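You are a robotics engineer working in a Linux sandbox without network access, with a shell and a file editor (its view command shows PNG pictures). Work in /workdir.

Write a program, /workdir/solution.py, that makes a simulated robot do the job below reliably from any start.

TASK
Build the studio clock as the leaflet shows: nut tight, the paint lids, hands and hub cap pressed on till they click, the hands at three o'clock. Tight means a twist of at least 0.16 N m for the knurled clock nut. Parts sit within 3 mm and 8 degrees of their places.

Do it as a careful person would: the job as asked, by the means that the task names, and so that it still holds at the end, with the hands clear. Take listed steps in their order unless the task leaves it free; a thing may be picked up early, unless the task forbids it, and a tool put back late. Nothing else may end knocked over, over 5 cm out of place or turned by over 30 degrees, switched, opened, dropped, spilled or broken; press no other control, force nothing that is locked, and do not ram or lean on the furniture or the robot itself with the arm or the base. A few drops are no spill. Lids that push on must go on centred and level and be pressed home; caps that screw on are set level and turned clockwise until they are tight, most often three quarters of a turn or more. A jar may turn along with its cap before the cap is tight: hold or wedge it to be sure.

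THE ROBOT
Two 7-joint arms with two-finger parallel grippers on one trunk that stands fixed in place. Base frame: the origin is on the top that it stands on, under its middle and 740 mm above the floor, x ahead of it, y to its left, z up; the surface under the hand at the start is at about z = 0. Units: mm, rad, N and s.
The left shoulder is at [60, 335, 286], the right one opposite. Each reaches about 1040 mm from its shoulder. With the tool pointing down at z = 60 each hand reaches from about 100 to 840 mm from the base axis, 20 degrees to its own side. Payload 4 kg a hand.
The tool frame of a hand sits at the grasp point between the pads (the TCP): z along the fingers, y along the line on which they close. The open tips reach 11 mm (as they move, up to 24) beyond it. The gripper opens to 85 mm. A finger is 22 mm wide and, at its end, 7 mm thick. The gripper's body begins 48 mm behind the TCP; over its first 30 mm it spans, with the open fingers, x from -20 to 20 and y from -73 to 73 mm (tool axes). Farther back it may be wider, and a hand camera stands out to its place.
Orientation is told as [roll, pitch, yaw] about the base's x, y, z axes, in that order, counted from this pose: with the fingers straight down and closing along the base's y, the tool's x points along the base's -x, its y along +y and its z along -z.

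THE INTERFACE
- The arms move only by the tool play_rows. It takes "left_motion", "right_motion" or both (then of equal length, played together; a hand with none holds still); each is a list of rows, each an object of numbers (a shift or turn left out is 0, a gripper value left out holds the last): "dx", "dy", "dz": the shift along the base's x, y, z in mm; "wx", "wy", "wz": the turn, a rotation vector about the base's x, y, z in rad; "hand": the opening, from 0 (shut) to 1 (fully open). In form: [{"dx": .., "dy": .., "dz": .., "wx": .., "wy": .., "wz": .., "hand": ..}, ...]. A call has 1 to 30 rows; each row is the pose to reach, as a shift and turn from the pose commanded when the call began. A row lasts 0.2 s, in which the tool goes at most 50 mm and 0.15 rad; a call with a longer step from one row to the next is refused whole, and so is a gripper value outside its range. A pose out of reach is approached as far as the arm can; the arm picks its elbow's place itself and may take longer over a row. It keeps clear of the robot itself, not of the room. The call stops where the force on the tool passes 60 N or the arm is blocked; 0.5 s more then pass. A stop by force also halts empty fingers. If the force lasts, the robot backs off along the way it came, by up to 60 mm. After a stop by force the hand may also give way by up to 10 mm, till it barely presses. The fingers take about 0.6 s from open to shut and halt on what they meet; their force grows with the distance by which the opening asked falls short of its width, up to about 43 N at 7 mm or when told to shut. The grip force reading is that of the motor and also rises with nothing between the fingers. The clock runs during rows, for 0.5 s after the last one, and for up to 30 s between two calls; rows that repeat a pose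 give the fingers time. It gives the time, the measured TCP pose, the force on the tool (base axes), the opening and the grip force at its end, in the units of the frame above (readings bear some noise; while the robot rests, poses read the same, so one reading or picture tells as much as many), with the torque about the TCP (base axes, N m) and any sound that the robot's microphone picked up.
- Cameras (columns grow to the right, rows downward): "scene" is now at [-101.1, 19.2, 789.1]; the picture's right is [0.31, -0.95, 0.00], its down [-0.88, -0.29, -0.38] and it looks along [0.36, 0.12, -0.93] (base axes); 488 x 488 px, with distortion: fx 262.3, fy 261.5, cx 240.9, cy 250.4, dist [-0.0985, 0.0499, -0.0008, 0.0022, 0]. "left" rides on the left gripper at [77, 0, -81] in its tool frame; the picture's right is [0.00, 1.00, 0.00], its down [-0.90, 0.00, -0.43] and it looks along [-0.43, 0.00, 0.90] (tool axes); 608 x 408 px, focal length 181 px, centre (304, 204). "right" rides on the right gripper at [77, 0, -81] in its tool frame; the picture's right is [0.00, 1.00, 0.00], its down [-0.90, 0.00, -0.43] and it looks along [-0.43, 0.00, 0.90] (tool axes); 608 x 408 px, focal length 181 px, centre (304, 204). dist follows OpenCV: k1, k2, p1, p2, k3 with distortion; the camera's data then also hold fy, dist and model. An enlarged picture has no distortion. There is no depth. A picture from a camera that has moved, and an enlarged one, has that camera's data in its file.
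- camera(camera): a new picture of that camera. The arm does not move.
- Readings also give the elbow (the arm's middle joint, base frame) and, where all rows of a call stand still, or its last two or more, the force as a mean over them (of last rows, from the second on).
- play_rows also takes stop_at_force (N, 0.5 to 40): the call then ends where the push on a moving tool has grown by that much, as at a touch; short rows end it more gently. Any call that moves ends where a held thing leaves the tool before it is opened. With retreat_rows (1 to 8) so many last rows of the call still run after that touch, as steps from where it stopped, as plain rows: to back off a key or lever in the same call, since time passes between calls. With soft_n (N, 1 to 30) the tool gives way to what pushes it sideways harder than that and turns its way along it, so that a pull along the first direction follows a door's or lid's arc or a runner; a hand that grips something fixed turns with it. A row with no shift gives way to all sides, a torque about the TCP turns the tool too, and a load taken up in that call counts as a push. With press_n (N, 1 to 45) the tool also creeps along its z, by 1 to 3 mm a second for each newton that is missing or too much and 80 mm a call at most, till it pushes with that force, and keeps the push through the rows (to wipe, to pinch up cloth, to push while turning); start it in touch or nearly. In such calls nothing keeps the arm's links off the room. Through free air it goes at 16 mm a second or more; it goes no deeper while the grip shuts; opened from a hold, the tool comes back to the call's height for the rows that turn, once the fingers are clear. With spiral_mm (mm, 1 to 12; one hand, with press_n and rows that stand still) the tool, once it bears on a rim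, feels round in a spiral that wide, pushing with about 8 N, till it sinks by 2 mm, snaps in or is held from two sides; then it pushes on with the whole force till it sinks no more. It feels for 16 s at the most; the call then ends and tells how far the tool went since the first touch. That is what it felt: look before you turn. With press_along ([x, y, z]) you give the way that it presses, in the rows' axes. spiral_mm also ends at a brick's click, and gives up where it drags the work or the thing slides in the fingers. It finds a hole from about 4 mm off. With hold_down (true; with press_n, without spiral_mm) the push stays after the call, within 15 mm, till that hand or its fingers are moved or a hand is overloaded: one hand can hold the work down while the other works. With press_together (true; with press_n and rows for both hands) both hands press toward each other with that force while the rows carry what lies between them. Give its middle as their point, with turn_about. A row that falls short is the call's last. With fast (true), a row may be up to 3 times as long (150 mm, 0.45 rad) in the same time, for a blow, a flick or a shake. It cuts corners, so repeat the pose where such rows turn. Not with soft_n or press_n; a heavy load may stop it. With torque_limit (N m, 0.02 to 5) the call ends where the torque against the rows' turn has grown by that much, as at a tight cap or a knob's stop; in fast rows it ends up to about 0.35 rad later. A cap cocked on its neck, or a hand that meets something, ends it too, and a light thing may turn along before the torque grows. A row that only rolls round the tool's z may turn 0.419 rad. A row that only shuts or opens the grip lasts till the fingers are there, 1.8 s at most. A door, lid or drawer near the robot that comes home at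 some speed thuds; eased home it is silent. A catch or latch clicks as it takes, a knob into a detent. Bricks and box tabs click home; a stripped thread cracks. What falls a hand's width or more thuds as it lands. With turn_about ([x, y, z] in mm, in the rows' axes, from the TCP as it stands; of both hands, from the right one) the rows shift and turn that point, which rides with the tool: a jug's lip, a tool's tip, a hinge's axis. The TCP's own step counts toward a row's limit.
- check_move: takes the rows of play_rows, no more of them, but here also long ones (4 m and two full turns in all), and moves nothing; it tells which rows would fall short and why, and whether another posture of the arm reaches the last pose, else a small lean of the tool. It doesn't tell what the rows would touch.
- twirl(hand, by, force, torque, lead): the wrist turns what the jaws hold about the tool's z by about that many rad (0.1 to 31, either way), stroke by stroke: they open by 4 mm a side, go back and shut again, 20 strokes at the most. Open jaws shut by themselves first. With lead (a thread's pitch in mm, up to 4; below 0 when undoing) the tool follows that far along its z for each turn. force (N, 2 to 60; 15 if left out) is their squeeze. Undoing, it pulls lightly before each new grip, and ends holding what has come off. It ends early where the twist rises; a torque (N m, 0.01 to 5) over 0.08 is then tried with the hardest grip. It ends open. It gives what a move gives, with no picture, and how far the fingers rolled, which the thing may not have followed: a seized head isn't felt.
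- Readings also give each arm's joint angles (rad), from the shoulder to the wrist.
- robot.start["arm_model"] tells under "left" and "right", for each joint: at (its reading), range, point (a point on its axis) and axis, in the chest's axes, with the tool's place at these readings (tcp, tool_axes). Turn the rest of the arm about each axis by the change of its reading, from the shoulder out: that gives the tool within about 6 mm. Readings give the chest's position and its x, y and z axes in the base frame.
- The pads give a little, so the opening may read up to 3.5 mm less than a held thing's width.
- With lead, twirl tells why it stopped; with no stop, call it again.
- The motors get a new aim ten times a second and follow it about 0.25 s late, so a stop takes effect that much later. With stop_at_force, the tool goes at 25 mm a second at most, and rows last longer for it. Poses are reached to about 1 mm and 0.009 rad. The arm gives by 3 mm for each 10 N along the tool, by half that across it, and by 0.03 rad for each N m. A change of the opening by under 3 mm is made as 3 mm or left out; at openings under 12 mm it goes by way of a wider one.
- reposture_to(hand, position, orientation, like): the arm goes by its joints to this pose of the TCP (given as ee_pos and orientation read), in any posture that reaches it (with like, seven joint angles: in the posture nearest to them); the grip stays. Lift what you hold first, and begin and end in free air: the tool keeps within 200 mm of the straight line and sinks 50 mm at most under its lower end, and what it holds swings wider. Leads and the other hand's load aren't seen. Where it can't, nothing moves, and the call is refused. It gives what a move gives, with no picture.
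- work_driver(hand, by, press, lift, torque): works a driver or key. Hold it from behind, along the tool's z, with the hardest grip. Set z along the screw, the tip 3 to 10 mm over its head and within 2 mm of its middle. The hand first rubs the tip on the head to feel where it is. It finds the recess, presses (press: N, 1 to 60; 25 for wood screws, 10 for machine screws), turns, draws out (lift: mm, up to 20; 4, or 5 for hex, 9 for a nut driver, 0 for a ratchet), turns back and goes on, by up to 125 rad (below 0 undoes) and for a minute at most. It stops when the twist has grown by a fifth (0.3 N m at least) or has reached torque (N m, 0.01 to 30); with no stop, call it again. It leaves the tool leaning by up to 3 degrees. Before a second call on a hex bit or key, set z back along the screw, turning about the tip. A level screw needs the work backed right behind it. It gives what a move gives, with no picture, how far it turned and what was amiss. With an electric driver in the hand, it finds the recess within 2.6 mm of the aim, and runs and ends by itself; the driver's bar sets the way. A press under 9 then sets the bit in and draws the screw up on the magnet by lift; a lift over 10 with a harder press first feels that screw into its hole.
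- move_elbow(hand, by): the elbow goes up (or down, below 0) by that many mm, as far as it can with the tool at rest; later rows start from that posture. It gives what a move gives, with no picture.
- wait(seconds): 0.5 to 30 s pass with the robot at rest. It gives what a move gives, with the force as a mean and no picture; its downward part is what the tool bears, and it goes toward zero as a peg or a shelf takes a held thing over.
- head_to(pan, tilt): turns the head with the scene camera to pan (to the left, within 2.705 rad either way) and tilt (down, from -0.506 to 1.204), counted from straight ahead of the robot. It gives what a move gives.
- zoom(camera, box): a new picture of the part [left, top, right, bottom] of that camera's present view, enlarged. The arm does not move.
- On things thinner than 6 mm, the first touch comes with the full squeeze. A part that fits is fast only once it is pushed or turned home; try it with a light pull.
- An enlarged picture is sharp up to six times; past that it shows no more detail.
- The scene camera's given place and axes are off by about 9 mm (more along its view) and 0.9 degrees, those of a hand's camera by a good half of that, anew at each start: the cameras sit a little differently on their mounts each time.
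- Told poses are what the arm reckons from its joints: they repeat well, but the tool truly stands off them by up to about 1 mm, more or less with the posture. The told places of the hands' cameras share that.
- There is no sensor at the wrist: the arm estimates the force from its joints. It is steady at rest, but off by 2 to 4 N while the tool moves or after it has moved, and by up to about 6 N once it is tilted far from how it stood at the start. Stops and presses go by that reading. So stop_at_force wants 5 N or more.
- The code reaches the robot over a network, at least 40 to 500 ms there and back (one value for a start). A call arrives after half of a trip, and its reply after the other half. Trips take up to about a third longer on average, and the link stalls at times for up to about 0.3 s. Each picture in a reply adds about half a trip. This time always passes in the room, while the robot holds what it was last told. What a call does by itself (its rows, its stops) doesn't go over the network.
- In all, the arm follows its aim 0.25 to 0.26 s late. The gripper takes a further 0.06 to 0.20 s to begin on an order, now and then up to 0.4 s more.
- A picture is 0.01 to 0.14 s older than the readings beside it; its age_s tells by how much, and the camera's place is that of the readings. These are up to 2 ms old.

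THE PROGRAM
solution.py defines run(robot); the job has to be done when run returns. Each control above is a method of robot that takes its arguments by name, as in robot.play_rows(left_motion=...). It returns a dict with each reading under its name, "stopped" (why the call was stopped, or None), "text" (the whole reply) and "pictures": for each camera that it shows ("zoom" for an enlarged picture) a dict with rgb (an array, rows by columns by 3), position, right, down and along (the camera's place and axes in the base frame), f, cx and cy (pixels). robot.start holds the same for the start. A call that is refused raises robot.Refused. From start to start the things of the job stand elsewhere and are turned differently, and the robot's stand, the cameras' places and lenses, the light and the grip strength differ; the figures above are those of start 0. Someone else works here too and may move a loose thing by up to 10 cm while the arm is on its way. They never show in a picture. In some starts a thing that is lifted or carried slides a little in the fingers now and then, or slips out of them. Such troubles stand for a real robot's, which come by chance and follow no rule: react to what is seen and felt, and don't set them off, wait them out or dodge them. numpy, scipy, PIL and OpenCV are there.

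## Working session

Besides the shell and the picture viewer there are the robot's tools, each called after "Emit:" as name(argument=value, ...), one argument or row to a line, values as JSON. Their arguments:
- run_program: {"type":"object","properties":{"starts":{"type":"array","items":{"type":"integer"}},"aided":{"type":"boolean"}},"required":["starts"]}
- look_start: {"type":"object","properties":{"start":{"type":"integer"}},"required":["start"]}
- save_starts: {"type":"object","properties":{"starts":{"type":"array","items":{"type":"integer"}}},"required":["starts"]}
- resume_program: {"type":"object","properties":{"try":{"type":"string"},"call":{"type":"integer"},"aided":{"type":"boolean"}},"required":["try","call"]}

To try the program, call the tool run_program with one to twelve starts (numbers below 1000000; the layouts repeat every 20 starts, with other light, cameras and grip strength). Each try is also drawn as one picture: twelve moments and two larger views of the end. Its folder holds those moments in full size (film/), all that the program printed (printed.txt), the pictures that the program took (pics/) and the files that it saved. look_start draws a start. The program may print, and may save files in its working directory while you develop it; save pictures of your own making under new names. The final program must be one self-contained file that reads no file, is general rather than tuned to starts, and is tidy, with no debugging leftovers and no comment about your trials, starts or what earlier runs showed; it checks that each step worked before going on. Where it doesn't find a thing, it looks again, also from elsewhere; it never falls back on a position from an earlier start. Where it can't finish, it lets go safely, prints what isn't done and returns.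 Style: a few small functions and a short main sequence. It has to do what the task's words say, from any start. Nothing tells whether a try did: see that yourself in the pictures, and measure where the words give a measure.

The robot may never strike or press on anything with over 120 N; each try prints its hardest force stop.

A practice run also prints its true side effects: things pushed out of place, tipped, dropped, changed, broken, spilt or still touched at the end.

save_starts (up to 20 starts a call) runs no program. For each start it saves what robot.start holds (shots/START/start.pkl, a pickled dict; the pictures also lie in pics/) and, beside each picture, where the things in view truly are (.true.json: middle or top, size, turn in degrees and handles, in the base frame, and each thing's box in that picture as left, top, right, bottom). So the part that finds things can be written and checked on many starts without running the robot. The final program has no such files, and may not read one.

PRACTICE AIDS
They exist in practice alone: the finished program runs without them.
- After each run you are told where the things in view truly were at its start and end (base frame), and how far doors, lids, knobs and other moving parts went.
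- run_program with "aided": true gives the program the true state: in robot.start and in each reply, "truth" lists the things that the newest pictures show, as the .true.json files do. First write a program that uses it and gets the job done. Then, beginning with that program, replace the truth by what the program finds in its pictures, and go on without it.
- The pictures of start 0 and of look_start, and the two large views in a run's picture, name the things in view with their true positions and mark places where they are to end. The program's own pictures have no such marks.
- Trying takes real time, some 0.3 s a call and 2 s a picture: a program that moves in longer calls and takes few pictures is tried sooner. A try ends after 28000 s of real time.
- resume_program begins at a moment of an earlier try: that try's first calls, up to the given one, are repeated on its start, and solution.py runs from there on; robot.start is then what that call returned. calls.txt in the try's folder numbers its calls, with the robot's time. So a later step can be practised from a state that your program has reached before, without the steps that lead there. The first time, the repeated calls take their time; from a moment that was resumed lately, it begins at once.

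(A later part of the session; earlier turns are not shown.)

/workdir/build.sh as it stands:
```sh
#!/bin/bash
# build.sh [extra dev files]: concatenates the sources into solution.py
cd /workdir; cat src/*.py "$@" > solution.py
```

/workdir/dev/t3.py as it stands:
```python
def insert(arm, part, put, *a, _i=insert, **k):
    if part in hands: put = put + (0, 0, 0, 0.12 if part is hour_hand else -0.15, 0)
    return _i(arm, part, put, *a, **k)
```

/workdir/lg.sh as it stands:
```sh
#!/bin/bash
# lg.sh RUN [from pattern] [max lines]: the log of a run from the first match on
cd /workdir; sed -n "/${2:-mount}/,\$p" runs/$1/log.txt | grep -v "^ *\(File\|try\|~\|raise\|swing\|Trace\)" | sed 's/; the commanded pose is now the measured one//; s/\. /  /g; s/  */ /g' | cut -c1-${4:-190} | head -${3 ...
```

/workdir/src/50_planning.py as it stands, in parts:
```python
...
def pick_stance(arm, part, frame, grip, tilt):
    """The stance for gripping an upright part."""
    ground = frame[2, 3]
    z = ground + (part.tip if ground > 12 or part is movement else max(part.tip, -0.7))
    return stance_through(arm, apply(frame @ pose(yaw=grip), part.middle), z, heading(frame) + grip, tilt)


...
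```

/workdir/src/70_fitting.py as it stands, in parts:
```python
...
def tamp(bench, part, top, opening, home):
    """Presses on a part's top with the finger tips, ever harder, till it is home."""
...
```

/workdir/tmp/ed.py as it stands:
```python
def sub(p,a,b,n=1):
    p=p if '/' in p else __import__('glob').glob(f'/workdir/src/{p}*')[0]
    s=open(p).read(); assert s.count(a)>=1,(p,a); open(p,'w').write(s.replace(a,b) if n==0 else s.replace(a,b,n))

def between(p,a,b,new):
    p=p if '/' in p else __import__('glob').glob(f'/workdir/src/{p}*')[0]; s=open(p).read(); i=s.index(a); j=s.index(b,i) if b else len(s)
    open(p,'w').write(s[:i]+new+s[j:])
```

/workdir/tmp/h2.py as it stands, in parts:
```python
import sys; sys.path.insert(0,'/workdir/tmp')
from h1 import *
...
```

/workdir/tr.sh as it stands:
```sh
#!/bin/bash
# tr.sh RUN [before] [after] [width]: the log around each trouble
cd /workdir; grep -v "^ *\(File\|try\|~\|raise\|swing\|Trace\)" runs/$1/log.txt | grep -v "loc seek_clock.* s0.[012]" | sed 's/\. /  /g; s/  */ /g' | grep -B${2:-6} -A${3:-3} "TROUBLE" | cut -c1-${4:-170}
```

Emit:
resume_program(
  try="053_start15",
  call=135,
  aided=true,
)

```text
start 15: the program ran to its end; ended at 366 s after 48 calls; force stops 1, the hardest at 126 N; side effects: none; picture: runs/057_start15/film.png
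truly, at the start (base frame, mm): clock back middle [266.0, 281.0, 15.0], turned 168.0 degrees; clock movement middle [512.0, -130.0, 31.0], turned -149.0 degrees; rubber gasket middle [218.0, 58.0, 17.0], turned -92.0 degrees; wooden palette middle [306.0, 560.0, 34.0], turned 7.0 degrees; brass washer middle [268.0, 56.0, 17.0], turned -92.0 degrees; knurled clock nut middle [315.0, 55.0, 13.0], turned -92.0 degrees; yellow paint lid middle [152.0, -86.0, 11.0], turned -10.0 degrees; orange paint lid middle [359.0, -223.0, 11.0], turned 70.0 degrees; red paint lid middle [342.0, -173.0, 11.0], turned 68.0 degrees; pink paint lid middle [350.0, -66.0, 11.0], turned -85.0 degrees; purple paint lid middle [225.0, -279.0, 11.0], turned 23.0 degrees; blue paint lid middle [231.0, -45.0, 11.0], turned 50.0 degrees; teal paint lid middle [295.0, -37.0, 11.0], turned -97.0 degrees; green paint lid middle [431.0, -36.0, 11.0], turned -68.0 degrees; brown paint lid middle [279.0, -159.0, 11.0], turned -78.0 degrees; black paint lid middle [512.0, -43.0, 11.0], turned -114.0 degrees
truly, at the end (base frame, mm): clock back middle [266.0, 281.0, 15.0], turned 168.0 degrees; clock movement middle [264.0, 276.0, 35.0], turned 168.0 degrees; rubber gasket middle [219.0, 90.0, 9.0], turned 89.0 degrees; wooden palette middle [306.0, 560.0, 34.0], turned 7.0 degrees; brass washer middle [271.0, 58.0, 17.0], turned -92.0 degrees; knurled clock nut middle [320.0, 59.0, 13.0], turned -91.0 degrees; yellow paint lid middle [152.0, -86.0, 11.0], turned -10.0 degrees; orange paint lid middle [359.0, -223.0, 11.0], turned 70.0 degrees; red paint lid middle [342.0, -173.0, 11.0], turned 68.0 degrees; pink paint lid middle [350.0, -66.0, 11.0], turned -85.0 degrees; purple paint lid middle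 [225.0, -279.0, 11.0], turned 23.0 degrees; blue paint lid middle [231.0, -45.0, 11.0], turned 50.0 degrees; teal paint lid middle [295.0, -37.0, 11.0], turned -97.0 degrees; green paint lid middle [431.0, -36.0, 11.0], turned -68.0 degrees; brown paint lid middle [279.0, -159.0, 11.0], turned -78.0 degrees; black paint lid middle [512.0, -43.0, 11.0], turned -114.0 degrees
8 0 7.5 10.0 19.6 2.0 | 18.8 0.0
20 0 7.3 10.2 17.1 0.0 | 20.4 0.1
35 0 7.3 10.4 18.8 0.2 | 18.8 0.1
15 0.3 7.5 8.1 19.6 0.1 | 19.6 0.1
```

Emit:
resume_program(
  try="053_start17",
  call=208,
  aided=true,
)

```text
start 17: the program ran to its end; ended at 457 s after 43 calls; force stops 0; side effects: none; picture: runs/058_start17/film.png
truly, at the start (base frame, mm): clock back middle [359.0, 284.0, 15.0], turned -109.0 degrees; clock movement middle [497.0, -110.0, 31.0], turned 34.0 degrees; rubber gasket middle [214.0, 65.0, 17.0], turned -87.0 degrees; wooden palette middle [293.0, 563.0, 34.0], turned 1.0 degrees; brass washer middle [264.0, 68.0, 17.0], turned -87.0 degrees; knurled clock nut middle [321.0, 83.0, 13.0], turned -28.0 degrees; yellow paint lid middle [223.0, -30.0, 11.0], turned -103.0 degrees; orange paint lid middle [162.0, -129.0, 11.0], turned 114.0 degrees; red paint lid middle [355.0, -180.0, 11.0], turned 17.0 degrees; pink paint lid middle [353.0, -26.0, 11.0], turned -89.0 degrees; purple paint lid middle [323.0, -257.0, 11.0], turned 27.0 degrees; blue paint lid middle [340.0, -89.0, 11.0], turned -94.0 degrees; teal paint lid middle [310.0, -21.0, 11.0], turned -93.0 degrees; green paint lid middle [395.0, -42.0, 11.0], turned -72.0 degrees; brown paint lid middle [94.0, 61.0, 11.0], turned 21.0 degrees; black paint lid middle [420.0, -100.0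, 11.0], turned -116.0 degrees
truly, at the end (base frame, mm): clock back middle [358.0, 284.0, 15.0], turned -42.0 degrees; clock movement middle [362.0, 288.0, 35.0], turned -41.0 degrees; wooden palette middle [332.0, 308.0, 26.0], turned -42.0 degrees; brass washer middle [269.0, 84.0, 9.0], turned -87.0 degrees; knurled clock nut middle [313.0, 79.0, 13.0], turned -27.0 degrees; yellow paint lid middle [223.0, -30.0, 11.0], turned -103.0 degrees; orange paint lid middle [162.0, -129.0, 11.0], turned 114.0 degrees; red paint lid middle [355.0, -180.0, 11.0], turned 17.0 degrees; pink paint lid middle [353.0, -26.0, 11.0], turned -89.0 degrees; purple paint lid middle [323.0, -257.0, 11.0], turned 27.0 degrees; blue paint lid middle [340.0, -89.0, 11.0], turned -94.0 degrees; teal paint lid middle [310.0, -21.0, 11.0], turned -93.0 degrees; green paint lid middle [395.0, -42.0, 11.0], turned -72.0 degrees; brown paint lid middle [94.0, 61.0, 11.0], turned 21.0 degrees; black paint lid middle [420.0, -100.0, 11.0], turned -116.0 degrees; grey paint lid middle [268.0, -193.0, 11.0], turned 72.0 degrees
8 0 7.5 9.3 12.9 1.9 | 15.1 0.0
20 0 7.4 9.3 13.7 3.9 | 15.1 0.0
35 0 7.4 8.9 13.7 9.8 | 14.8 0.0
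15 0.3 7.6 9.6 14.8 0.1 | 14.8 0.1
```

```bash
cd /workdir && python - <<'EOF'
import sys, re; sys.path.insert(0,'/workdir/tmp')
from ed import *
sub('50','max(part.tip, -0.7))','max(part.tip, 0.4))')
EOF
./build.sh dev/trace.py && python -c "import solution" && echo ok
```

```text
ok
```

Emit:
run_program(
  starts=[72,73,74,75,76,77,78,79,60,61,62,67],
)

```text
start 72: the program ran to its end; ended at 1215 s after 746 calls; force stops 0; side effects: none; picture: runs/059_start72/film.png
truly, at the start (base frame, mm): clock back middle [202.0, 125.0, 15.0], turned 81.0 degrees; clock movement middle [438.0, 49.0, 31.0], turned 22.0 degrees; rubber gasket middle [240.0, -60.0, 17.0], turned -90.0 degrees; wooden palette middle [286.0, 411.0, 34.0], turned 8.0 degrees; brass washer middle [290.0, -60.0, 17.0], turned -90.0 degrees; knurled clock nut middle [348.0, -67.0, 13.0], turned -75.0 degrees; yellow paint lid middle [187.0, -37.0, 11.0], turned -120.0 degrees; orange paint lid middle [207.0, -299.0, 11.0], turned -74.0 degrees; red paint lid middle [299.0, -324.0, 11.0], turned 47.0 degrees; pink paint lid middle [372.0, -155.0, 11.0], turned -98.0 degrees; purple paint lid middle [225.0, -197.0, 11.0], turned -166.0 degrees; blue paint lid middle [322.0, -242.0, 11.0], turned -110.0 degrees; teal paint lid middle [306.0, -149.0, 11.0], turned -82.0 degrees; green paint lid middle [535.0, -120.0, 11.0], turned -20.0 degrees; brown paint lid middle [69.0, -143.0, 11.0], turned -75.0 degrees; black paint lid middle [457.0, -185.0, 11.0], turned -100.0 degrees
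truly, at the end (base frame, mm): clock back middle [216.0, 111.0, 15.0], turned -67.0 degrees; wooden palette middle [202.0, 144.0, 26.0], turned -67.0 degrees; brass washer middle [216.0, 111.0, 31.0], turned 8.0 degrees; knurled clock nut middle [216.0, 111.0, 36.0], turned -104.0 degrees; yellow paint lid middle [289.0, 142.0, 36.0], turned -97.0 degrees; orange paint lid middle [295.0, 101.0, 36.0], turned -36.0 degrees; red paint lid middle [280.0, 63.0, 36.0], turned 24.0 degrees; pink paint lid middle [247.0, 37.0, 36.0], turned -90.0 degrees; purple paint lid middle [206.0, 31.0, 36.0], turned -143.0 degrees; blue paint lid middle [168.0, 47.0, 36.0], turned -102.0 degrees; teal paint lid middle [142.0, 79.0, 36.0], turned -74.0 degrees; green paint lid middle [136.0, 120.0, 36.0], turned -11.0 degrees; brown paint lid middle [152.0, 159.0, 36.0], turned 128.0 degrees; black paint lid middle [185.0, 184.0, 36.0], turned -151.0 degrees; grey paint lid middle [226.0, 190.0, 36.0], turned -145.0 degrees; white paint lid middle [264.0, 175.0, 36.0], turned -103.0 degrees
#368 orange lid is not where it was
built 20 cpu 93

start 73: the program ran to its end; ended at 1315 s after 783 calls; force stops 0; side effects: none; picture: runs/059_start73/film.png
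truly, at the start (base frame, mm): clock back middle [249.0, 640.0, 15.0], turned 121.0 degrees; clock movement middle [561.0, 211.0, 31.0], turned 54.0 degrees; rubber gasket middle [240.0, 440.0, 17.0], turned -90.0 degrees; wooden palette middle [283.0, 969.0, 34.0], turned 17.0 degrees; brass washer middle [290.0, 440.0, 17.0], turned -90.0 degrees; knurled clock nut middle [341.0, 410.0, 13.0], turned -82.0 degrees; orange paint lid middle [164.0, 207.0, 11.0], turned 106.0 degrees; red paint lid middle [254.0, 182.0, 11.0], turned -168.0 degrees; pink paint lid middle [360.0, 357.0, 11.0], turned -96.0 degrees; purple paint lid middle [206.0, 269.0, 11.0], turned 118.0 degrees; blue paint lid middle [449.0, 291.0, 11.0], turned 102.0 degrees; teal paint lid middle [193.0, 361.0, 11.0], turned -119.0 degrees; green paint lid middle [408.0, 358.0, 11.0], turned -90.0 degrees; brown paint lid middle [158.0, 311.0, 11.0], turned 24.0 degrees; black paint lid middle [477.0, 344.0, 11.0], turned -78.0 degrees; grey paint lid middle [393.0, 299.0, 11.0], turned -60.0 degrees
truly, at the end (base frame, mm): wooden palette middle [216.0, 622.0, 26.0], turned 30.0 degrees; knurled clock nut middle [247.0, 640.0, 36.0], turned -68.0 degrees; yellow paint lid middle [207.0, 710.0, 36.0], turned -176.0 degrees; pink paint lid middle [316.0, 681.0, 36.0], turned 24.0 degrees; purple paint lid middle [206.0, 269.0, 11.0], turned 118.0 degrees; blue paint lid middle [317.0, 601.0, 36.0], turned 87.0 degrees; teal paint lid middle [288.0, 572.0, 36.0], turned 0.0 degrees; green paint lid middle [248.0, 561.0, 36.0], turned -134.0 degrees; brown paint lid middle [158.0, 311.0, 11.0], turned 24.0 degrees; black paint lid middle [477.0, 344.0, 11.0], turned -78.0 degrees; grey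 paint lid middle [393.0, 299.0, 11.0], turned -60.0 degrees; white paint lid middle [311.0, 264.0, 11.0], turned 43.0 degrees; short clock hand middle [385.0, 442.0, 12.0], turned -90.0 degrees; long clock hand middle [449.0, 421.0, 12.0], turned -174.0 degrees; brass hub cap middle [469.0, 511.0, 6.0], turned -135.0 degrees; black thumb nut middle [243.0, -625.0, 15.0], turned -90.0 degrees
#74 gasket is not between fingers
#176 nut is not where it was
#540 purple lid does not stay in its place
#588 purple lid does not stay in its place
#636 purple lid does not stay in its place
#684 purple lid does not stay in its place
#732 purple lid does not stay in its place
#780 purple lid does not stay in its place
Stopped: the purple lid does not stay in its place. Not fitted: purple lid, white lid, grey lid, black lid, brown lid, hour hand, minute hand, hub cap
built 12 cpu 80

start 74: the program ran to its end; ended at 1253 s after 711 calls; force stops 0; side effects: none; picture: runs/059_start74/film.png
truly, at the start (base frame, mm): clock back middle [333.0, 261.0, 15.0], turned -33.0 degrees; clock movement middle [554.0, -65.0, 31.0], turned 72.0 degrees; rubber gasket middle [216.0, 52.0, 17.0], turned -92.0 degrees; wooden palette middle [389.0, 578.0, 34.0], turned -6.0 degrees; brass washer middle [266.0, 50.0, 17.0], turned -92.0 degrees; knurled clock nut middle [317.0, 61.0, 13.0], turned 143.0 degrees; yellow paint lid middle [136.0, 0.0, 11.0], turned 25.0 degrees; orange paint lid middle [265.0, -260.0, 11.0], turned -22.0 degrees; red paint lid middle [275.0, -204.0, 11.0], turned 101.0 degrees; pink paint lid middle [253.0, -47.0, 11.0], turned -105.0 degrees; purple paint lid middle [325.0, -152.0, 11.0], turned -85.0 degrees; blue paint lid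 middle [409.0, -82.0, 11.0], turned -86.0 degrees; teal paint lid middle [319.0, -37.0, 11.0], turned -86.0 degrees; green paint lid middle [459.0, -32.0, 11.0], turned -108.0 degrees; brown paint lid middle [153.0, -68.0, 11.0], turned 39.0 degrees; black paint lid middle [359.0, -104.0, 11.0], turned -27.0 degrees
truly, at the end (base frame, mm): wooden palette middle [312.0, 289.0, 26.0], turned -55.0 degrees; brass washer middle [333.0, 259.0, 31.0], turned -146.0 degrees; knurled clock nut middle [333.0, 260.0, 36.0], turned 72.0 degrees; yellow paint lid middle [398.0, 305.0, 36.0], turned 44.0 degrees; orange paint lid middle [412.0, 266.0, 36.0], turned -63.0 degrees; red paint lid middle [405.0, 225.0, 36.0], turned 166.0 degrees; pink paint lid middle [378.0, 194.0, 36.0], turned -55.0 degrees; purple paint lid middle [339.0, 180.0, 36.0], turned -140.0 degrees; blue paint lid middle [298.0, 187.0, 36.0], turned -81.0 degrees; teal paint lid middle [267.0, 214.0, 36.0], turned -82.0 degrees; green paint lid middle [253.0, 253.0, 36.0], turned -73.0 degrees; brown paint lid middle [260.0, 294.0, 36.0], turned 14.0 degrees; black paint lid middle [287.0, 325.0, 36.0], turned -23.0 degrees; grey paint lid middle [326.0, 339.0, 36.0], turned 136.0 degrees; white paint lid middle [367.0, 332.0, 36.0], turned -98.0 degrees; short clock hand middle [340.0, 249.0, 48.0], turned -56.0 degrees
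built 20 cpu 88

start 75: the program ran to its end; ended at 1162 s after 688 calls; force stops 0; side effects: none; picture: runs/059_start75/film.png
truly, at the start (base frame, mm): clock back middle [266.0, 281.0, 15.0], turned 168.0 degrees; clock movement middle [512.0, -130.0, 31.0], turned -149.0 degrees; rubber gasket middle [218.0, 58.0, 17.0], turned -92.0 degrees; wooden palette middle [306.0, 560.0, 34.0], turned 7.0 degrees; brass washer middle [268.0, 56.0, 17.0], turned -92.0 degrees; knurled clock nut middle [315.0, 55.0, 13.0], turned -92.0 degrees; yellow paint lid middle [152.0, -86.0, 11.0], turned -10.0 degrees; orange paint lid middle [359.0, -223.0, 11.0], turned 70.0 degrees; red paint lid middle [342.0, -173.0, 11.0], turned 68.0 degrees; pink paint lid middle [350.0, -66.0, 11.0], turned -85.0 degrees; purple paint lid middle [225.0, -279.0, 11.0], turned 23.0 degrees; blue paint lid middle [231.0, -45.0, 11.0], turned 50.0 degrees; teal paint lid middle [295.0, -37.0, 11.0], turned -97.0 degrees; green paint lid middle [431.0, -36.0, 11.0], turned -68.0 degrees; brown paint lid middle [279.0, -159.0, 11.0], turned -78.0 degrees; black paint lid middle [512.0, -43.0, 11.0], turned -114.0 degrees
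truly, at the end (base frame, mm): clock back middle [267.0, 284.0, 15.0], turned 157.0 degrees; clock movement middle [265.0, 279.0, 35.0], turned 157.0 degrees; wooden palette middle [300.0, 269.0, 26.0], turned 157.0 degrees; brass washer middle [267.0, 284.0, 31.0], turned -9.0 degrees; knurled clock nut middle [267.0, 284.0, 36.0], turned -88.0 degrees; yellow paint lid middle [236.0, 210.0, 36.0], turned -33.0 degrees; orange paint lid middle [203.0, 236.0, 36.0], turned 77.0 degrees; red paint lid middle [188.0, 274.0, 36.0], turned 119.0 degrees; pink paint lid middle [194.0, 315.0, 36.0], turned -139.0 degrees; purple paint lid middle [220.0, 348.0, 36.0], turned 60.0 degrees; blue paint lid middle [258.0, 363.0, 36.0], turned 56.0 degrees; teal paint lid middle [299.0, 357.0, 36.0], turned -75.0 degrees; green paint lid middle [332.0, 331.0, 36.0], turned -21.0 degrees; brown paint lid middle [347.0, 293.0, 36.0], turned -118.0 degrees; black paint lid middle [341.0, 252.0, 36.0], turned -85.0 degrees; grey paint lid middle [315.0, 219.0, 36.0], turned -102.0 degrees
#180 nut is not where it was
built 20 cpu 88

start 76: the program ran to its end; ended at 1440 s after 775 calls; force stops 0; side effects: none; picture: runs/059_start76/film.png
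truly, at the start (base frame, mm): clock back middle [320.0, 275.0, 15.0], turned 160.0 degrees; clock movement middle [594.0, -90.0, 31.0], turned -40.0 degrees; rubber gasket middle [240.0, 40.0, 17.0], turned -90.0 degrees; wooden palette middle [247.0, 574.0, 34.0], turned -22.0 degrees; brass washer middle [290.0, 40.0, 17.0], turned -90.0 degrees; knurled clock nut middle [336.0, 51.0, 13.0], turned -37.0 degrees; yellow paint lid middle [210.0, -108.0, 11.0], turned -91.0 degrees; orange paint lid middle [105.0, -195.0, 11.0], turned 42.0 degrees; red paint lid middle [226.0, -195.0, 11.0], turned -119.0 degrees; pink paint lid middle [256.0, -65.0, 11.0], turned -102.0 degrees; purple paint lid middle [277.0, -182.0, 11.0], turned 168.0 degrees; blue paint lid middle [476.0, -111.0, 11.0], turned -98.0 degrees; teal paint lid middle [351.0, -80.0, 11.0], turned -93.0 degrees; green paint lid middle [434.0, -35.0, 11.0], turned -109.0 degrees; black paint lid middle [378.0, -171.0, 11.0], turned 119.0 degrees; grey paint lid middle [523.0, -222.0, 11.0], turned 111.0 degrees
truly, at the end (base frame, mm): wooden palette middle [323.0, 311.0, 26.0], turned -97.0 degrees; brass washer middle [319.0, 275.0, 31.0], turned -142.0 degrees; knurled clock nut middle [319.0, 275.0, 36.0], turned -130.0 degrees; yellow paint lid middle [399.0, 266.0, 36.0], turned -143.0 degrees; orange paint lid middle [383.0, 227.0, 36.0], turned 96.0 degrees; red paint lid middle [351.0, 202.0, 36.0], turned -36.0 degrees; pink paint lid middle [310.0, 196.0, 36.0], turned -94.0 degrees; purple paint lid middle [271.0, 211.0, 36.0], turned 158.0 degrees; blue paint lid middle [246.0, 243.0, 36.0], turned -89.0 degrees; teal paint lid middle [240.0, 284.0, 36.0], turned -83.0 degrees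; green paint lid middle [255.0, 323.0, 36.0], turned -71.0 degrees; brown paint lid middle [287.0, 348.0, 36.0], turned 84.0 degrees; black paint lid middle [328.0, 355.0, 36.0], turned 158.0 degrees; grey paint lid middle [367.0, 339.0, 36.0], turned 135.0 degrees; white paint lid middle [392.0, 307.0, 36.0], turned -52.0 degrees; short clock hand middle [318.0, 262.0, 48.0], turned -96.0 degrees
#623 right arm was stopped: fell short
built 20 cpu 92

start 77: the program ran to its end; ended at 1108 s after 718 calls; force stops 0; side effects: none; picture: runs/059_start77/film.png
truly, at the start (base frame, mm): clock back middle [359.0, 284.0, 15.0], turned -109.0 degrees; clock movement middle [497.0, -110.0, 31.0], turned 34.0 degrees; rubber gasket middle [214.0, 65.0, 17.0], turned -87.0 degrees; wooden palette middle [292.0, 563.0, 34.0], turned 1.0 degrees; brass washer middle [264.0, 68.0, 17.0], turned -87.0 degrees; knurled clock nut middle [321.0, 83.0, 13.0], turned -28.0 degrees; yellow paint lid middle [223.0, -30.0, 11.0], turned -103.0 degrees; orange paint lid middle [162.0, -129.0, 11.0], turned 114.0 degrees; red paint lid middle [355.0, -180.0, 11.0], turned 17.0 degrees; pink paint lid middle [353.0, -26.0, 11.0], turned -89.0 degrees; purple paint lid middle [323.0, -257.0, 11.0], turned 27.0 degrees; blue paint lid middle [340.0, -89.0, 11.0], turned -94.0 degrees; teal paint lid middle [310.0, -21.0, 11.0], turned -93.0 degrees; green paint lid middle [395.0, -42.0, 11.0], turned -72.0 degrees; brown paint lid middle [94.0, 61.0, 11.0], turned 21.0 degrees; black paint lid middle [420.0, -100.0, 11.0], turned -116.0 degrees
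truly, at the end (base frame, mm): clock back middle [360.0, 283.0, 15.0], turned -53.0 degrees; wooden palette middle [338.0, 312.0, 26.0], turned -52.0 degrees; brass washer middle [360.0, 283.0, 31.0], turned -128.0 degrees; knurled clock nut middle [360.0, 283.0, 36.0], turned -76.0 degrees; yellow paint lid middle [423.0, 332.0, 36.0], turned -21.0 degrees; orange paint lid middle [439.0, 294.0, 36.0], turned 62.0 degrees; red paint lid middle [434.0, 253.0, 36.0], turned 70.0 degrees; pink paint lid middle [409.0, 220.0, 36.0], turned -66.0 degrees; purple paint lid middle [371.0, 204.0, 36.0], turned -29.0 degrees; blue paint lid middle [330.0, 209.0, 36.0], turned -71.0 degrees; teal paint lid middle [297.0, 234.0, 36.0], turned -144.0 degrees; green paint lid middle [281.0, 273.0, 36.0], turned 12.0 degrees; brown paint lid middle [286.0, 314.0, 36.0], turned 88.0 degrees; black paint lid middle [311.0, 347.0, 36.0], turned -123.0 degrees; grey paint lid middle [349.0, 363.0, 36.0], turned 95.0 degrees; white paint lid middle [391.0, 357.0, 36.0], turned 48.0 degrees
#382 yellow lid is not where it was
built 20 cpu 87

start 78: the program ran to its end; ended at 1264 s after 748 calls; force stops 0; side effects: none; picture: runs/059_start78/film.png
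truly, at the start (base frame, mm): clock back middle [186.0, 149.0, 15.0], turned 15.0 degrees; clock movement middle [430.0, 174.0, 31.0], turned 146.0 degrees; rubber gasket middle [218.0, -60.0, 17.0], turned -91.0 degrees; wooden palette middle [340.0, 423.0, 34.0], turned -7.0 degrees; brass washer middle [268.0, -61.0, 17.0], turned -91.0 degrees; knurled clock nut middle [244.0, -10.0, 11.0], turned 149.0 degrees; yellow paint lid middle [162.0, -78.0, 11.0], turned 61.0 degrees; orange paint lid middle [200.0, -161.0, 11.0], turned -109.0 degrees; red paint lid middle [224.0, -274.0, 11.0], turned 75.0 degrees; pink paint lid middle [339.0, -142.0, 11.0], turned 25.0 degrees; purple paint lid middle [285.0, -327.0, 11.0], turned 157.0 degrees; blue paint lid middle [362.0, -214.0, 11.0], turned -138.0 degrees; teal paint lid middle [263.0, -142.0, 11.0], turned -93.0 degrees; green paint lid middle [472.0, -148.0, 11.0], turned -62.0 degrees; brown paint lid middle [251.0, -212.0, 11.0], turned -112.0 degrees; black paint lid middle [422.0, -151.0, 11.0], turned 18.0 degrees
truly, at the end (base frame, mm): wooden palette middle [150.0, 140.0, 26.0], turned 14.0 degrees; brass washer middle [185.0, 148.0, 31.0], turned -4.0 degrees; knurled clock nut middle [185.0, 148.0, 36.0], turned 120.0 degrees; yellow paint lid middle [166.0, 226.0, 36.0], turned -76.0 degrees; orange paint lid middle [207.0, 225.0, 36.0], turned -66.0 degrees; red paint lid middle [242.0, 204.0, 36.0], turned 119.0 degrees; pink paint lid middle [262.0, 167.0, 36.0], turned 24.0 degrees; purple paint lid middle [261.0, 126.0, 36.0], turned -173.0 degrees; blue paint lid middle [240.0, 91.0, 36.0], turned 163.0 degrees; teal paint lid middle [204.0, 71.0, 36.0], turned -78.0 degrees;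 green paint lid middle [162.0, 71.0, 36.0], turned 57.0 degrees; brown paint lid middle [127.0, 93.0, 36.0], turned -98.0 degrees; black paint lid middle [107.0, 129.0, 36.0], turned 62.0 degrees; grey paint lid middle [108.0, 171.0, 36.0], turned -83.0 degrees; white paint lid middle [129.0, 206.0, 36.0], turned -155.0 degrees; short clock hand middle [198.0, 151.0, 48.0], turned 14.0 degrees
#128 fingers found no room beside palette
built 20 cpu 92

start 79: the program ran to its end; ended at 1149 s after 715 calls; force stops 0; side effects: none; picture: runs/059_start79/film.png
truly, at the start (base frame, mm): clock back middle [267.0, 210.0, 15.0], turned 40.0 degrees; clock movement middle [431.0, -142.0, 31.0], turned -102.0 degrees; rubber gasket middle [153.0, -14.0, 17.0], turned -87.0 degrees; wooden palette middle [217.0, 524.0, 34.0], turned 5.0 degrees; brass washer middle [203.0, -12.0, 17.0], turned -87.0 degrees; knurled clock nut middle [250.0, -9.0, 13.0], turned -87.0 degrees; yellow paint lid middle [160.0, -101.0, 11.0], turned 69.0 degrees; orange paint lid middle [180.0, -261.0, 11.0], turned -130.0 degrees; red paint lid middle [303.0, -230.0, 11.0], turned 45.0 degrees; pink paint lid middle [304.0, -92.0, 11.0], turned -87.0 degrees; purple paint lid middle [330.0, -284.0, 11.0], turned 64.0 degrees; blue paint lid middle [173.0, -156.0, 11.0], turned -64.0 degrees; teal paint lid middle [260.0, -121.0, 11.0], turned -76.0 degrees; green paint lid middle [363.0, -97.0, 11.0], turned -93.0 degrees; brown paint lid middle [-29.0, -110.0, 11.0], turned 41.0 degrees; black paint lid middle [340.0, -163.0, 11.0], turned -97.0 degrees
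truly, at the end (base frame, mm): clock back middle [267.0, 210.0, 15.0], turned -86.0 degrees; wooden palette middle [265.0, 246.0, 26.0], turned -86.0 degrees; brass washer middle [267.0, 209.0, 31.0], turned 47.0 degrees; knurled clock nut middle [268.0, 210.0, 36.0], turned -172.0 degrees; yellow paint lid middle [347.0, 215.0, 36.0], turned 132.0 degrees; orange paint lid middle [339.0, 175.0, 36.0], turned 157.0 degrees; red paint lid middle [312.0, 143.0, 36.0], turned 109.0 degrees; pink paint lid middle [273.0, 130.0, 36.0], turned -53.0 degrees; purple paint lid middle [232.0, 138.0, 36.0], turned 100.0 degrees; blue paint lid middle [201.0, 165.0, 36.0], turned -29.0 degrees; teal paint lid middle [188.0, 204.0, 36.0], turned -102.0 degrees; green paint lid middle [195.0, 245.0, 36.0], turned -60.0 degrees; brown paint lid middle [223.0, 276.0, 36.0], turned -179.0 degrees; black paint lid middle [262.0, 289.0, 36.0], turned -18.0 degrees; grey paint lid middle [303.0, 282.0, 36.0], turned -131.0 degrees; white paint lid middle [334.0, 254.0, 36.0], turned -105.0 degrees
#578 right arm was stopped: fell short
built 20 cpu 85

start 60: the program ran to its end; ended at 1299 s after 719 calls; force stops 0; side effects: none; picture: runs/059_start60/film.png
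truly, at the start (base frame, mm): clock back middle [269.0, 181.0, 15.0], turned 96.0 degrees; clock movement middle [465.0, -250.0, 31.0], turned -164.0 degrees; rubber gasket middle [240.0, -10.0, 17.0], turned -90.0 degrees; wooden palette middle [317.0, 469.0, 34.0], turned 17.0 degrees; brass washer middle [290.0, -10.0, 17.0], turned -90.0 degrees; knurled clock nut middle [331.0, 14.0, 13.0], turned 11.0 degrees; yellow paint lid middle [146.0, 33.0, 11.0], turned -41.0 degrees; orange paint lid middle [179.0, -164.0, 11.0], turned 160.0 degrees; red paint lid middle [356.0, -208.0, 11.0], turned 40.0 degrees; pink paint lid middle [365.0, -90.0, 11.0], turned -104.0 degrees; purple paint lid middle [205.0, -248.0, 11.0], turned -165.0 degrees; blue paint lid middle [347.0, -157.0, 11.0], turned -76.0 degrees; teal paint lid middle [191.0, 27.0, 11.0], turned -101.0 degrees; green paint lid middle [416.0, -96.0, 11.0], turned -118.0 degrees; brown paint lid middle [217.0, -116.0, 11.0], turned -62.0 degrees; black paint lid middle [417.0, -161.0, 11.0], turned -83.0 degrees
truly, at the end (base frame, mm): clock back middle [271.0, 179.0, 15.0], turned 11.0 degrees; wooden palette middle [235.0, 172.0, 26.0], turned 12.0 degrees; brass washer middle [271.0, 179.0, 31.0], turned -154.0 degrees; knurled clock nut middle [271.0, 179.0, 36.0], turned -70.0 degrees; yellow paint lid middle [254.0, 258.0, 36.0], turned 0.0 degrees; orange paint lid middle [295.0, 255.0, 36.0], turned -144.0 degrees; red paint lid middle [330.0, 233.0, 36.0], turned 67.0 degrees; pink paint lid middle [349.0, 196.0, 36.0], turned -62.0 degrees; purple paint lid middle [346.0, 155.0, 36.0], turned 162.0 degrees; blue paint lid middle [324.0, 120.0, 36.0], turned -48.0 degrees; teal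 paint lid middle [287.0, 101.0, 36.0], turned 166.0 degrees; green paint lid middle [246.0, 103.0, 36.0], turned -151.0 degrees; brown paint lid middle [211.0, 126.0, 36.0], turned -79.0 degrees; black paint lid middle [192.0, 163.0, 36.0], turned -71.0 degrees; grey paint lid middle [194.0, 204.0, 36.0], turned -149.0 degrees; white paint lid middle [217.0, 239.0, 36.0], turned -158.0 degrees
The minute hand does not seem to be in its place.
built 20 cpu 86

start 61: the program ran to its end; ended at 1140 s after 702 calls; force stops 0; side effects: none; picture: runs/059_start61/film.png
truly, at the start (base frame, mm): clock back middle [228.0, 162.0, 15.0], turned -10.0 degrees; clock movement middle [531.0, -337.0, 31.0], turned 68.0 degrees; rubber gasket middle [228.0, -40.0, 17.0], turned -93.0 degrees; wooden palette middle [316.0, 457.0, 34.0], turned 12.0 degrees; brass washer middle [278.0, -42.0, 17.0], turned -93.0 degrees; knurled clock nut middle [327.0, -18.0, 13.0], turned -137.0 degrees; yellow paint lid middle [133.0, -38.0, 11.0], turned -134.0 degrees; orange paint lid middle [125.0, -282.0, 11.0], turned -86.0 degrees; red paint lid middle [328.0, -272.0, 11.0], turned -77.0 degrees; pink paint lid middle [364.0, -131.0, 11.0], turned -86.0 degrees; purple paint lid middle [275.0, -359.0, 11.0], turned -26.0 degrees; blue paint lid middle [325.0, -200.0, 11.0], turned 141.0 degrees; teal paint lid middle [248.0, -131.0, 11.0], turned -104.0 degrees; green paint lid middle [478.0, -155.0, 11.0], turned -84.0 degrees; brown paint lid middle [186.0, -275.0, 11.0], turned 160.0 degrees; black paint lid middle [371.0, -226.0, 11.0], turned -95.0 degrees
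truly, at the end (base frame, mm): wooden palette middle [192.0, 163.0, 26.0], turned -4.0 degrees; brass washer middle [228.0, 160.0, 31.0], turned -171.0 degrees; knurled clock nut middle [228.0, 160.0, 36.0], turned -130.0 degrees; yellow paint lid middle [234.0, 240.0, 36.0], turned -48.0 degrees; orange paint lid middle [273.0, 227.0, 36.0], turned -165.0 degrees; red paint lid middle [300.0, 195.0, 36.0], turned -52.0 degrees; pink paint lid middle [308.0, 155.0, 36.0], turned -45.0 degrees; purple paint lid middle [295.0, 116.0, 36.0], turned -75.0 degrees; blue paint lid middle [263.0, 89.0, 36.0], turned 91.0 degrees; teal paint lid middle [222.0, 81.0, 36.0], turned -108.0 degrees; green paint lid middle [183.0, 94.0, 36.0], turned -88.0 degrees; brown paint lid middle [156.0, 126.0, 36.0], turned 81.0 degrees; black paint lid middle [149.0, 166.0, 36.0], turned -84.0 degrees; grey paint lid middle [162.0, 206.0, 36.0], turned -116.0 degrees; white paint lid middle [194.0, 233.0, 36.0], turned 34.0 degrees; short clock hand middle [241.0, 159.0, 48.0], turned -4.0 degrees
#182 nut is not where it was
built 20 cpu 87

start 62: the program ran to its end; ended at 1370 s after 819 calls; force stops 0; side effects: none; picture: runs/059_start62/film.png
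truly, at the start (base frame, mm): clock back middle [290.0, 256.0, 15.0], turned 140.0 degrees; clock movement middle [569.0, -76.0, 31.0], turned -99.0 degrees; rubber gasket middle [240.0, 40.0, 17.0], turned -90.0 degrees; wooden palette middle [259.0, 558.0, 34.0], turned -12.0 degrees; brass washer middle [290.0, 40.0, 17.0], turned -90.0 degrees; knurled clock nut middle [337.0, 40.0, 13.0], turned -90.0 degrees; yellow paint lid middle [220.0, -52.0, 11.0], turned -110.0 degrees; orange paint lid middle [181.0, -171.0, 11.0], turned 54.0 degrees; red paint lid middle [229.0, -106.0, 11.0], turned -160.0 degrees; pink paint lid middle [367.0, -51.0, 11.0], turned -89.0 degrees; purple paint lid middle [259.0, -177.0, 11.0], turned 125.0 degrees; blue paint lid middle [356.0, -132.0, 11.0], turned -94.0 degrees; teal paint lid middle [269.0, -39.0, 11.0], turned 31.0 degrees; green paint lid middle [462.0, -66.0, 11.0], turned -91.0 degrees; brown paint lid middle [113.0, -41.0, 11.0], turned -38.0 degrees; black paint lid middle [400.0, -124.0, 11.0], turned -54.0 degrees
truly, at the end (base frame, mm): clock back middle [292.0, 253.0, 15.0], turned 28.0 degrees; wooden palette middle [261.0, 235.0, 26.0], turned 28.0 degrees; brass washer middle [293.0, 252.0, 31.0], turned -138.0 degrees; knurled clock nut middle [293.0, 253.0, 36.0], turned -176.0 degrees; yellow paint lid middle [254.0, 323.0, 36.0], turned -126.0 degrees; orange paint lid middle [295.0, 332.0, 36.0], turned 50.0 degrees; red paint lid middle [334.0, 320.0, 36.0], turned -89.0 degrees; pink paint lid middle [363.0, 290.0, 36.0], turned -31.0 degrees; purple paint lid middle [372.0, 250.0, 36.0], turned 78.0 degrees; blue paint lid middle [360.0, 210.0, 36.0], turned -67.0 degrees; teal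 paint lid middle [330.0, 182.0, 36.0], turned -1.0 degrees; green paint lid middle [290.0, 172.0, 36.0], turned -67.0 degrees; brown paint lid middle [250.0, 184.0, 36.0], turned 93.0 degrees; black paint lid middle [222.0, 215.0, 36.0], turned -25.0 degrees; grey paint lid middle [212.0, 255.0, 36.0], turned 72.0 degrees; white paint lid middle [224.0, 295.0, 36.0], turned -92.0 degrees
#191 palette does not go in
#433 red lid is not where it was
#449 fingers found no room beside red lid
built 20 cpu 98

start 67: the program ran to its end; ended at 1342 s after 753 calls; force stops 0; side effects: none; picture: runs/059_start67/film.png
truly, at the start (base frame, mm): clock back middle [268.0, 279.0, 15.0], turned -109.0 degrees; clock movement middle [507.0, -45.0, 31.0], turned 142.0 degrees; rubber gasket middle [132.0, 53.0, 17.0], turned -88.0 degrees; wooden palette middle [337.0, 547.0, 34.0], turned 1.0 degrees; brass washer middle [182.0, 54.0, 17.0], turned -88.0 degrees; knurled clock nut middle [184.0, 11.0, 13.0], turned 110.0 degrees; yellow paint lid middle [167.0, -40.0, 11.0], turned -164.0 degrees; orange paint lid middle [100.0, -83.0, 11.0], turned -95.0 degrees; red paint lid middle [430.0, -146.0, 11.0], turned 70.0 degrees; pink paint lid middle [486.0, 36.0, 11.0], turned -3.0 degrees; purple paint lid middle [338.0, -201.0, 11.0], turned 21.0 degrees; blue paint lid middle [351.0, -123.0, 11.0], turned -78.0 degrees; teal paint lid middle [226.0, -62.0, 11.0], turned -56.0 degrees; green paint lid middle [346.0, -53.0, 11.0], turned -104.0 degrees; brown paint lid middle [258.0, -126.0, 11.0], turned -4.0 degrees; black paint lid middle [431.0, -57.0, 11.0], turned -126.0 degrees
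truly, at the end (base frame, mm): clock back middle [268.0, 271.0, 15.0], turned -162.0 degrees; clock movement middle [269.0, 266.0, 35.0], turned -162.0 degrees; wooden palette middle [302.0, 282.0, 26.0], turned -162.0 degrees; brass washer middle [268.0, 271.0, 31.0], turned -14.0 degrees; knurled clock nut middle [268.0, 271.0, 36.0], turned 82.0 degrees; yellow paint lid middle [293.0, 195.0, 36.0], turned 123.0 degrees; orange paint lid middle [251.0, 193.0, 36.0], turned 14.0 degrees; red paint lid middle [214.0, 212.0, 36.0], turned 73.0 degrees; pink paint lid middle [192.0, 247.0, 36.0], turned -44.0 degrees; purple paint lid middle [190.0, 288.0, 36.0], turned 55.0 degrees; blue paint lid middle [209.0, 325.0, 36.0], turned -164.0 degrees; teal paint lid middle [243.0, 347.0, 36.0], turned 70.0 degrees; green paint lid middle [285.0, 350.0, 36.0], turned -71.0 degrees; brown paint lid middle [322.0, 331.0, 36.0], turned 59.0 degrees; black paint lid middle [344.0, 296.0, 36.0], turned -108.0 degrees; grey paint lid middle [346.0, 255.0, 36.0], turned -172.0 degrees
#89 right arm  row 2 (right hand): held thing left tool; command
#572 grey lid is not where it was
The minute hand does not seem to be in its place.
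built 20 cpu 101
```

```bash
cd /workdir; for s in 72 74 75 76 77 78 79 60 61 62 67; do echo -n "$s: "; sed -n '/mount hour/,$p' runs/059_start$s/log.txt | grep "^ *offset\|heard: snap" | sed 's/.*press \([0-9]*\).*heard.*/S\1/; s/ *offset//' | tr '\n' ' '; echo; done; ./lg.sh 059_start73 "mount purple" 22 140 | grep -v "loc seek"; for s in 60 67; do grep "loc offset" runs/059_start$s/log.txt | tail -2; done
```

```text
72:  [1.12 0.02] S22  [0.63 0.02]  [0.46 0.03] S22  [1.27 0.02] S22  [0.5 0.02]  [1.22 0.02] 
74:  [0.49 0. ] S22  [ 0.61 -0. ]  [0.51 0.06]  [ 0.68 -0. ] S30  [ 1.15 -0.01] S22  [0.14 0. ]  [ 0.19 -0.01] 
75:  [ 0.81 -0.01] S22  [ 0.1 -0.01]  [ 0.81 -0. ] S22  [0.87 0.01] S17  [ 0.76 -0.01]  [0.74 0.01] 
76:  [ 0.54 -0. ] S22  [0.61 0. ]  [0.87 0.03] S30  [0.19 0.03] S30  [0.51 0. ]  [0.61 0.03] 
77:  [ 0.88 -0.01] S22  [ 0.6 -0.01]  [0.75 0.15]  [ 1.27 -0. ] S30  [ 1.01 -0. ] S17  [ 0.19 -0.01]  [ 0.36 -0.01] 
78:  [1.06 0. ] S22  [0.35 0. ]  [0.99 0. ] S22  [0.3 0.01] S17  [0.44 0. ]  [0.34 0.01] 
79:  [0.32 0. ] S22  [ 0.85 -0. ]  [ 0.69 -0. ] S22  [ 0.31 -0.01] S17  [ 0.73 -0. ]  [ 0.55 -0.01] 
60:  [ 0.22 -0. ] S22  [ 0.74 -0. ]  [ 0.23 -0.01] S22  [ 0.99 -0.02] S22  [0.82 0.01]  [ 1.84 -0.01] 
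61:  [0.63 0. ] S22  [0.34 0. ]  [0.47 0. ] S30  [0.71 0.01] S17  [0.61 0. ]  [0.66 0.01] 
62:  [0.87 0. ] S22  [0.58 0. ]  [ 0.45 -0.02] S22  [ 0.99 -0.02] S22  [0.69 0. ]  [ 0.12 -0.02] 
67:  [ 0.23 -0.02] S30  [ 0.72 -0.02]  [ 0.12 -0.02] S22  [ 1.52 -0.01] S22  [ 0.82 -0.02]  [ 2.18 -0.01] 
 mount purple lid #482 t766
 bring purple lid #482 t766
 take purple lid #482 t766
 choose 1.7 left [207.49 270.97 9.31 2.62 -0.32] [327.15 641.3 33.52 4.18 -0.32] final True
 refind True 0.86 [205.26 270.41 -1 0 0 ]
 reaches NO left hand would fall short: row 10, 11, 12, 13 (row 10: joint 6, 7 at its end (1 is at the shoulder); short by 19.0 mm and 1.763
 reaches NO left hand would fall short: row 16, 17, 18, 19, 20 (row 16: joint 6, 7 at its end (1 is at the shoulder); short by 23.0 mm and 1
 reaches NO left hand would fall short: row 15, 16, 17, 18, 19, 20 (row 15: joint 6, 7 at its end (1 is at the shoulder); short by 22.0 mm a
 reaches NO left hand would fall short: row 16, 17, 18, 19, 20 (row 16: joint 6, 7 at its end (1 is at the shoulder); short by 26.0 mm and 1
 reaches NO left hand would fall short: row 16, 17, 18, 19, 20 (row 16: joint 6, 7 at its end (1 is at the shoulder); short by 23.0 mm and 1
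 reaches NO left hand would fall short: row 10, 11, 12, 13 (row 10: joint 6, 7 at its end (1 is at the shoulder); short by 19.0 mm and 1.798
 choose 4.7 right [205.26 270.41 8 -1.57 0 ] [310 195 9 -1.57 0 ] final False
 calibrate right purple lid #497 t791
 loc glimpse v143 s0.62 [201.8 268.73 4.16 -0 0.13] d [-0.09 -0.08 0.27] -0.0
 loc glimpse v144 s0.58 [203.4 272.96 4.14 0 0.09] d [-0.02 -0 0.04] 0.0
 loc glimpse v145 s0.78 [208.54 273.37 4.03 0 0.21] d [-0.02 -0 -0.04] 0.0
 loc glimpse v146 s0.64 [211.21 269.39 4.09 -0 0.25] d [-0.04 0.01 -0.11] -0.0
 loc glimpse v147 s0.64 [208.94 265.41 3.89 0 0.14] d [0.01 0.01 0.05] 0.0
 calibrate [-2.61 1.69 5.05] [206.56 269.3 0 0.48 0 ] 0.60
 refind True 0.86 [206.27 268.59 -3.05 0 0 ]
 choose 2.1 left [206.18 268.75 5.95 2.09 -0.32] [327.15 641.3 33.52 4.18 -0.32] final True
 refind True 0.86 [205.62 270.29 -1.11 0 0 ]
   loc offset v205 s0.60 [271.23 177.43 52.21 100.82 0. ] d [ 0.63 -1.73 0. ] -0.8
   loc offset v207 s0.64 [270.89 178.44 60.42 11.64 0. ] d [ 0.29 -0.75 0. ] 0.0
   loc offset v213 s0.64 [267.04 272.74 52.65 -72.2 0. ] d [-0.54 2.11 0. ] -0.6
   loc offset v215 s0.79 [ 267.56 271.66 60.92 -161.61 0. ] d [-0.01 1.05 0. ] 0.0
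```

```bash
cd /workdir && python - <<'EOF'
import glob, re, collections, numpy as np
D = collections.defaultdict(list); H = collections.defaultdict(list); M = collections.defaultdict(list); R = collections.defaultdict(list); C = collections.defaultdict(list)
for f in glob.glob('runs/059*/log.txt'):
    part = ''
    for l in open(f):
        m = re.match(r'\s*mount (.*) #', l)
        if m: part = 'lid' if 'lid' in m.group(1) and m.group(1)[:3] not in ('bla', 'gre', 'whi') or 'green' in m.group(1) else m.group(1)
        m = re.match(r'\s*loc (offset|check_hold|measure|sight_clock) v\d+ s([\d.]+).* d \[(.*)\] (\S+)', l)
        if m:
            d = np.array(m.group(3).split(), float); {'offset': D, 'check_hold': H, 'measure': M, 'sight_clock': C}[m.group(1)][part].append((float(m.group(2)), np.hypot(*d[:2])))
        m = re.match(r'\s*refind True ([\d.]+)', l)
        if m: R[part].append(float(m.group(1)))
for p in D:
    lo = lambda X: np.sort(np.array(X[p])[:, 0])[:3]
    print(f'{p:12s} sits', lo(D), np.sort(np.array(D[p])[:, 1])[-3:].round(1), 'hold', lo(H), 'meas', lo(M), 'refind', np.sort(R[p])[:2], 'clock', lo(C))
EOF
for s in 73 76 79 78; do echo "== $s"; ./tr.sh 059_start$s 4 1 175 | head -6; done; echo == 62; ./tr.sh 059_start62 7 2 150 | head -12
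```

```text
movement     sits [0.77 0.8  0.8 ] [0.6 0.7 1. ] hold [0.58 0.68 0.71] meas [0.79 0.84 0.85] refind [0.65 0.67] clock [0.98 0.99 0.99]
gasket       sits [0.18 0.44 0.49] [0.8 1.  7. ] hold [0.01 0.4  0.41] meas [0.53 0.54 0.57] refind [0.99 0.99] clock [0.98 0.98 0.98]
palette      sits [0.97 0.97 0.97] [0.6 0.6 0.7] hold [0.92 0.93 0.93] meas [0.98 0.98 0.99] refind [0.74 0.74] clock [0.96 0.97 0.98]
washer       sits [0.45 0.45 0.52] [0.5 0.6 0.7] hold [0.62 0.62 0.64] meas [0.73 0.74 0.74] refind [0.71 0.88] clock [0.99 0.99 0.99]
nut          sits [0.85 0.88 0.89] [0.6 0.7 0.7] hold [0.42 0.79 0.87] meas [0.07 0.07 0.09] refind [0.73 0.95] clock [0.92 0.95 0.95]
lid          sits [0.33 0.39 0.41] [1.  1.  1.1] hold [0.37 0.38 0.4 ] meas [0.   0.   0.01] refind [0.42 0.43] clock [0.79 0.81 0.82]
white lid    sits [0.41 0.52 0.53] [0.4 0.4 0.8] hold [0.4  0.42 0.46] meas [0.49 0.69 0.8 ] refind [0.77 0.77] clock [0.79 0.81 0.83]
grey lid     sits [0.49 0.55 0.56] [0.3 0.3 0.5] hold [0.43 0.44 0.46] meas [0.39 0.4  0.51] refind [0.78 0.79] clock [0.85 0.85 0.86]
black lid    sits [0.6  0.62 0.64] [0.4 0.4 0.4] hold [0.41 0.49 0.54] meas [0.69 0.7  0.73] refind [0.93 0.95] clock [0.81 0.82 0.82]
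hour hand    sits [0.64 0.64 0.64] [0.9 1.1 1.1] hold [0.8  0.81 0.83] meas [0.72 0.74 0.76] refind [0.77 0.8 ] clock [0.78 0.78 0.78]
minute hand  sits [0.54 0.57 0.57] [1.3 1.3 1.5] hold [0.71 0.76 0.8 ] meas [0.89 0.89 0.89] refind [0.43 0.56] clock [0.8  0.8  0.81]
hub cap      sits [0.49 0.5  0.52] [1.2 1.8 2.2] hold [0.5  0.51 0.58] meas [0.75 0.78 0.79] refind [0.84 0.9 ] clock [0.8  0.81 0.82]
== 73
 loc measure v14 s0.53 [238.95 440.05 14.68 -0.77 0 ] d [ 0.53 -0.39 -2.8 ] 0.0
 crossing [238.35 440.17 13.93]
 lower -0.3 [238.3 440.03 9.91 3.13 -0.2 ] F[ 1 -1.4 0.2] o41.6 
 grip 22 -> [238.4 440.03 10.31 3.13 -0.2 ] F[ 1.6 -1.9 2.5] o18.7 
 !! TROUBLE the gasket is not between the fingers
 recover gasket #74 t149
== 76
 lower 0.5 [ 70.52 -36.64 8.44 -3.66 -0.33] F[ 2.2 -0.8 2.3] o35.1 
 grip 0 -> [ 70.53 -36.52 8.54 -3.66 -0.33] F[ 2.2 -0.7 2.6] o23.7 
 hover right brown lid #621 t1152
 move fell short [229.98 244.8 90.24 -0.88 -0.33] F[ 1.8 -0.8 1.7] o23.7 right hand out of reach, approached as far as the arm can: row 11 (row 11: the arm would meet the othe
 !! TROUBLE the right arm was stopped: fell short
 recover brown lid #623 t1160
== 79
 take brown lid #574 t926
 choose 1.9 right [ -28.98 -113.76 9.22 1.31 0 ] [222.2 276.22 33.18 -2.02 0 ] final True
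 move fell short [ -7.82 -66.37 89.78 1.3 -0 ] F[-1.9 1.4 0.6] o84.9 right hand out of reach, approached as far as the arm can: row 9 (row 9: the arm would meet the robot's bo
 move fell short [ -6.8 -66.2 90 1.3 0 ] F[-1.4 1.5 0.5] o84.9 right hand out of reach, approached as far as the arm can: row 1 (row 1: the arm would meet the robot's body; sh
 !! TROUBLE the right arm was stopped: fell short
 recover brown lid #578 t936
== 78
 choose 0.3 left [312.52 392.88 24.02 3.52 0 ] [136.2 101.77 16.93 3.9 0 ] final True
 loc measure v28 s0.99 [377.14 417.83 28.96 -8.04 0 ] d [ 0.34 -0.94 0.44] 0.0
 crossing [376.91 418.27 28.3 ]
 lower 5.0 [312.76 393.22 28.78 3.53 0 ] F[-0.5 1.1 2.7] o73.6 stopped in row 3 (left hand): touch
 !! TROUBLE the fingers found no room beside the palette
 recover palette #128 t266
== 62
 held v54 s0.90 [-0.26 0.92 4.43] [-0.01 -0.05 0.01]
 lower -0.4 [275.53 189.42 58.06 4.47 -0 ] F[ 0.3 0.5 -1.7] o65.5 
 loc check_hold v55 s1.00 [292.29 256.86 55.99 45.93 2.88] d [ 0.68 -0.83 -4.13] -0.4
 held v56 s0.94 [-0.24 0.99 4.08] [-0.01 -0.05 0.01]
 lower -0.3 [272.93 187.12 58.16 4.47 -0 ] F[ 0.5 -0.2 -1.1] o65.5 
 loc check_hold v57 s1.00 [289.87 254.63 55.87 45.91 2.89] d [ 0.85 -0.76 -4.34] -0.4
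 held v58 s0.97 [-0.21 1.12 4.31] [-0.01 -0.05 0.01]
 !! TROUBLE the palette does not go in
 recover palette #191 t361
 set_down left palette #191 t361
--
 take red lid #427 t725
```

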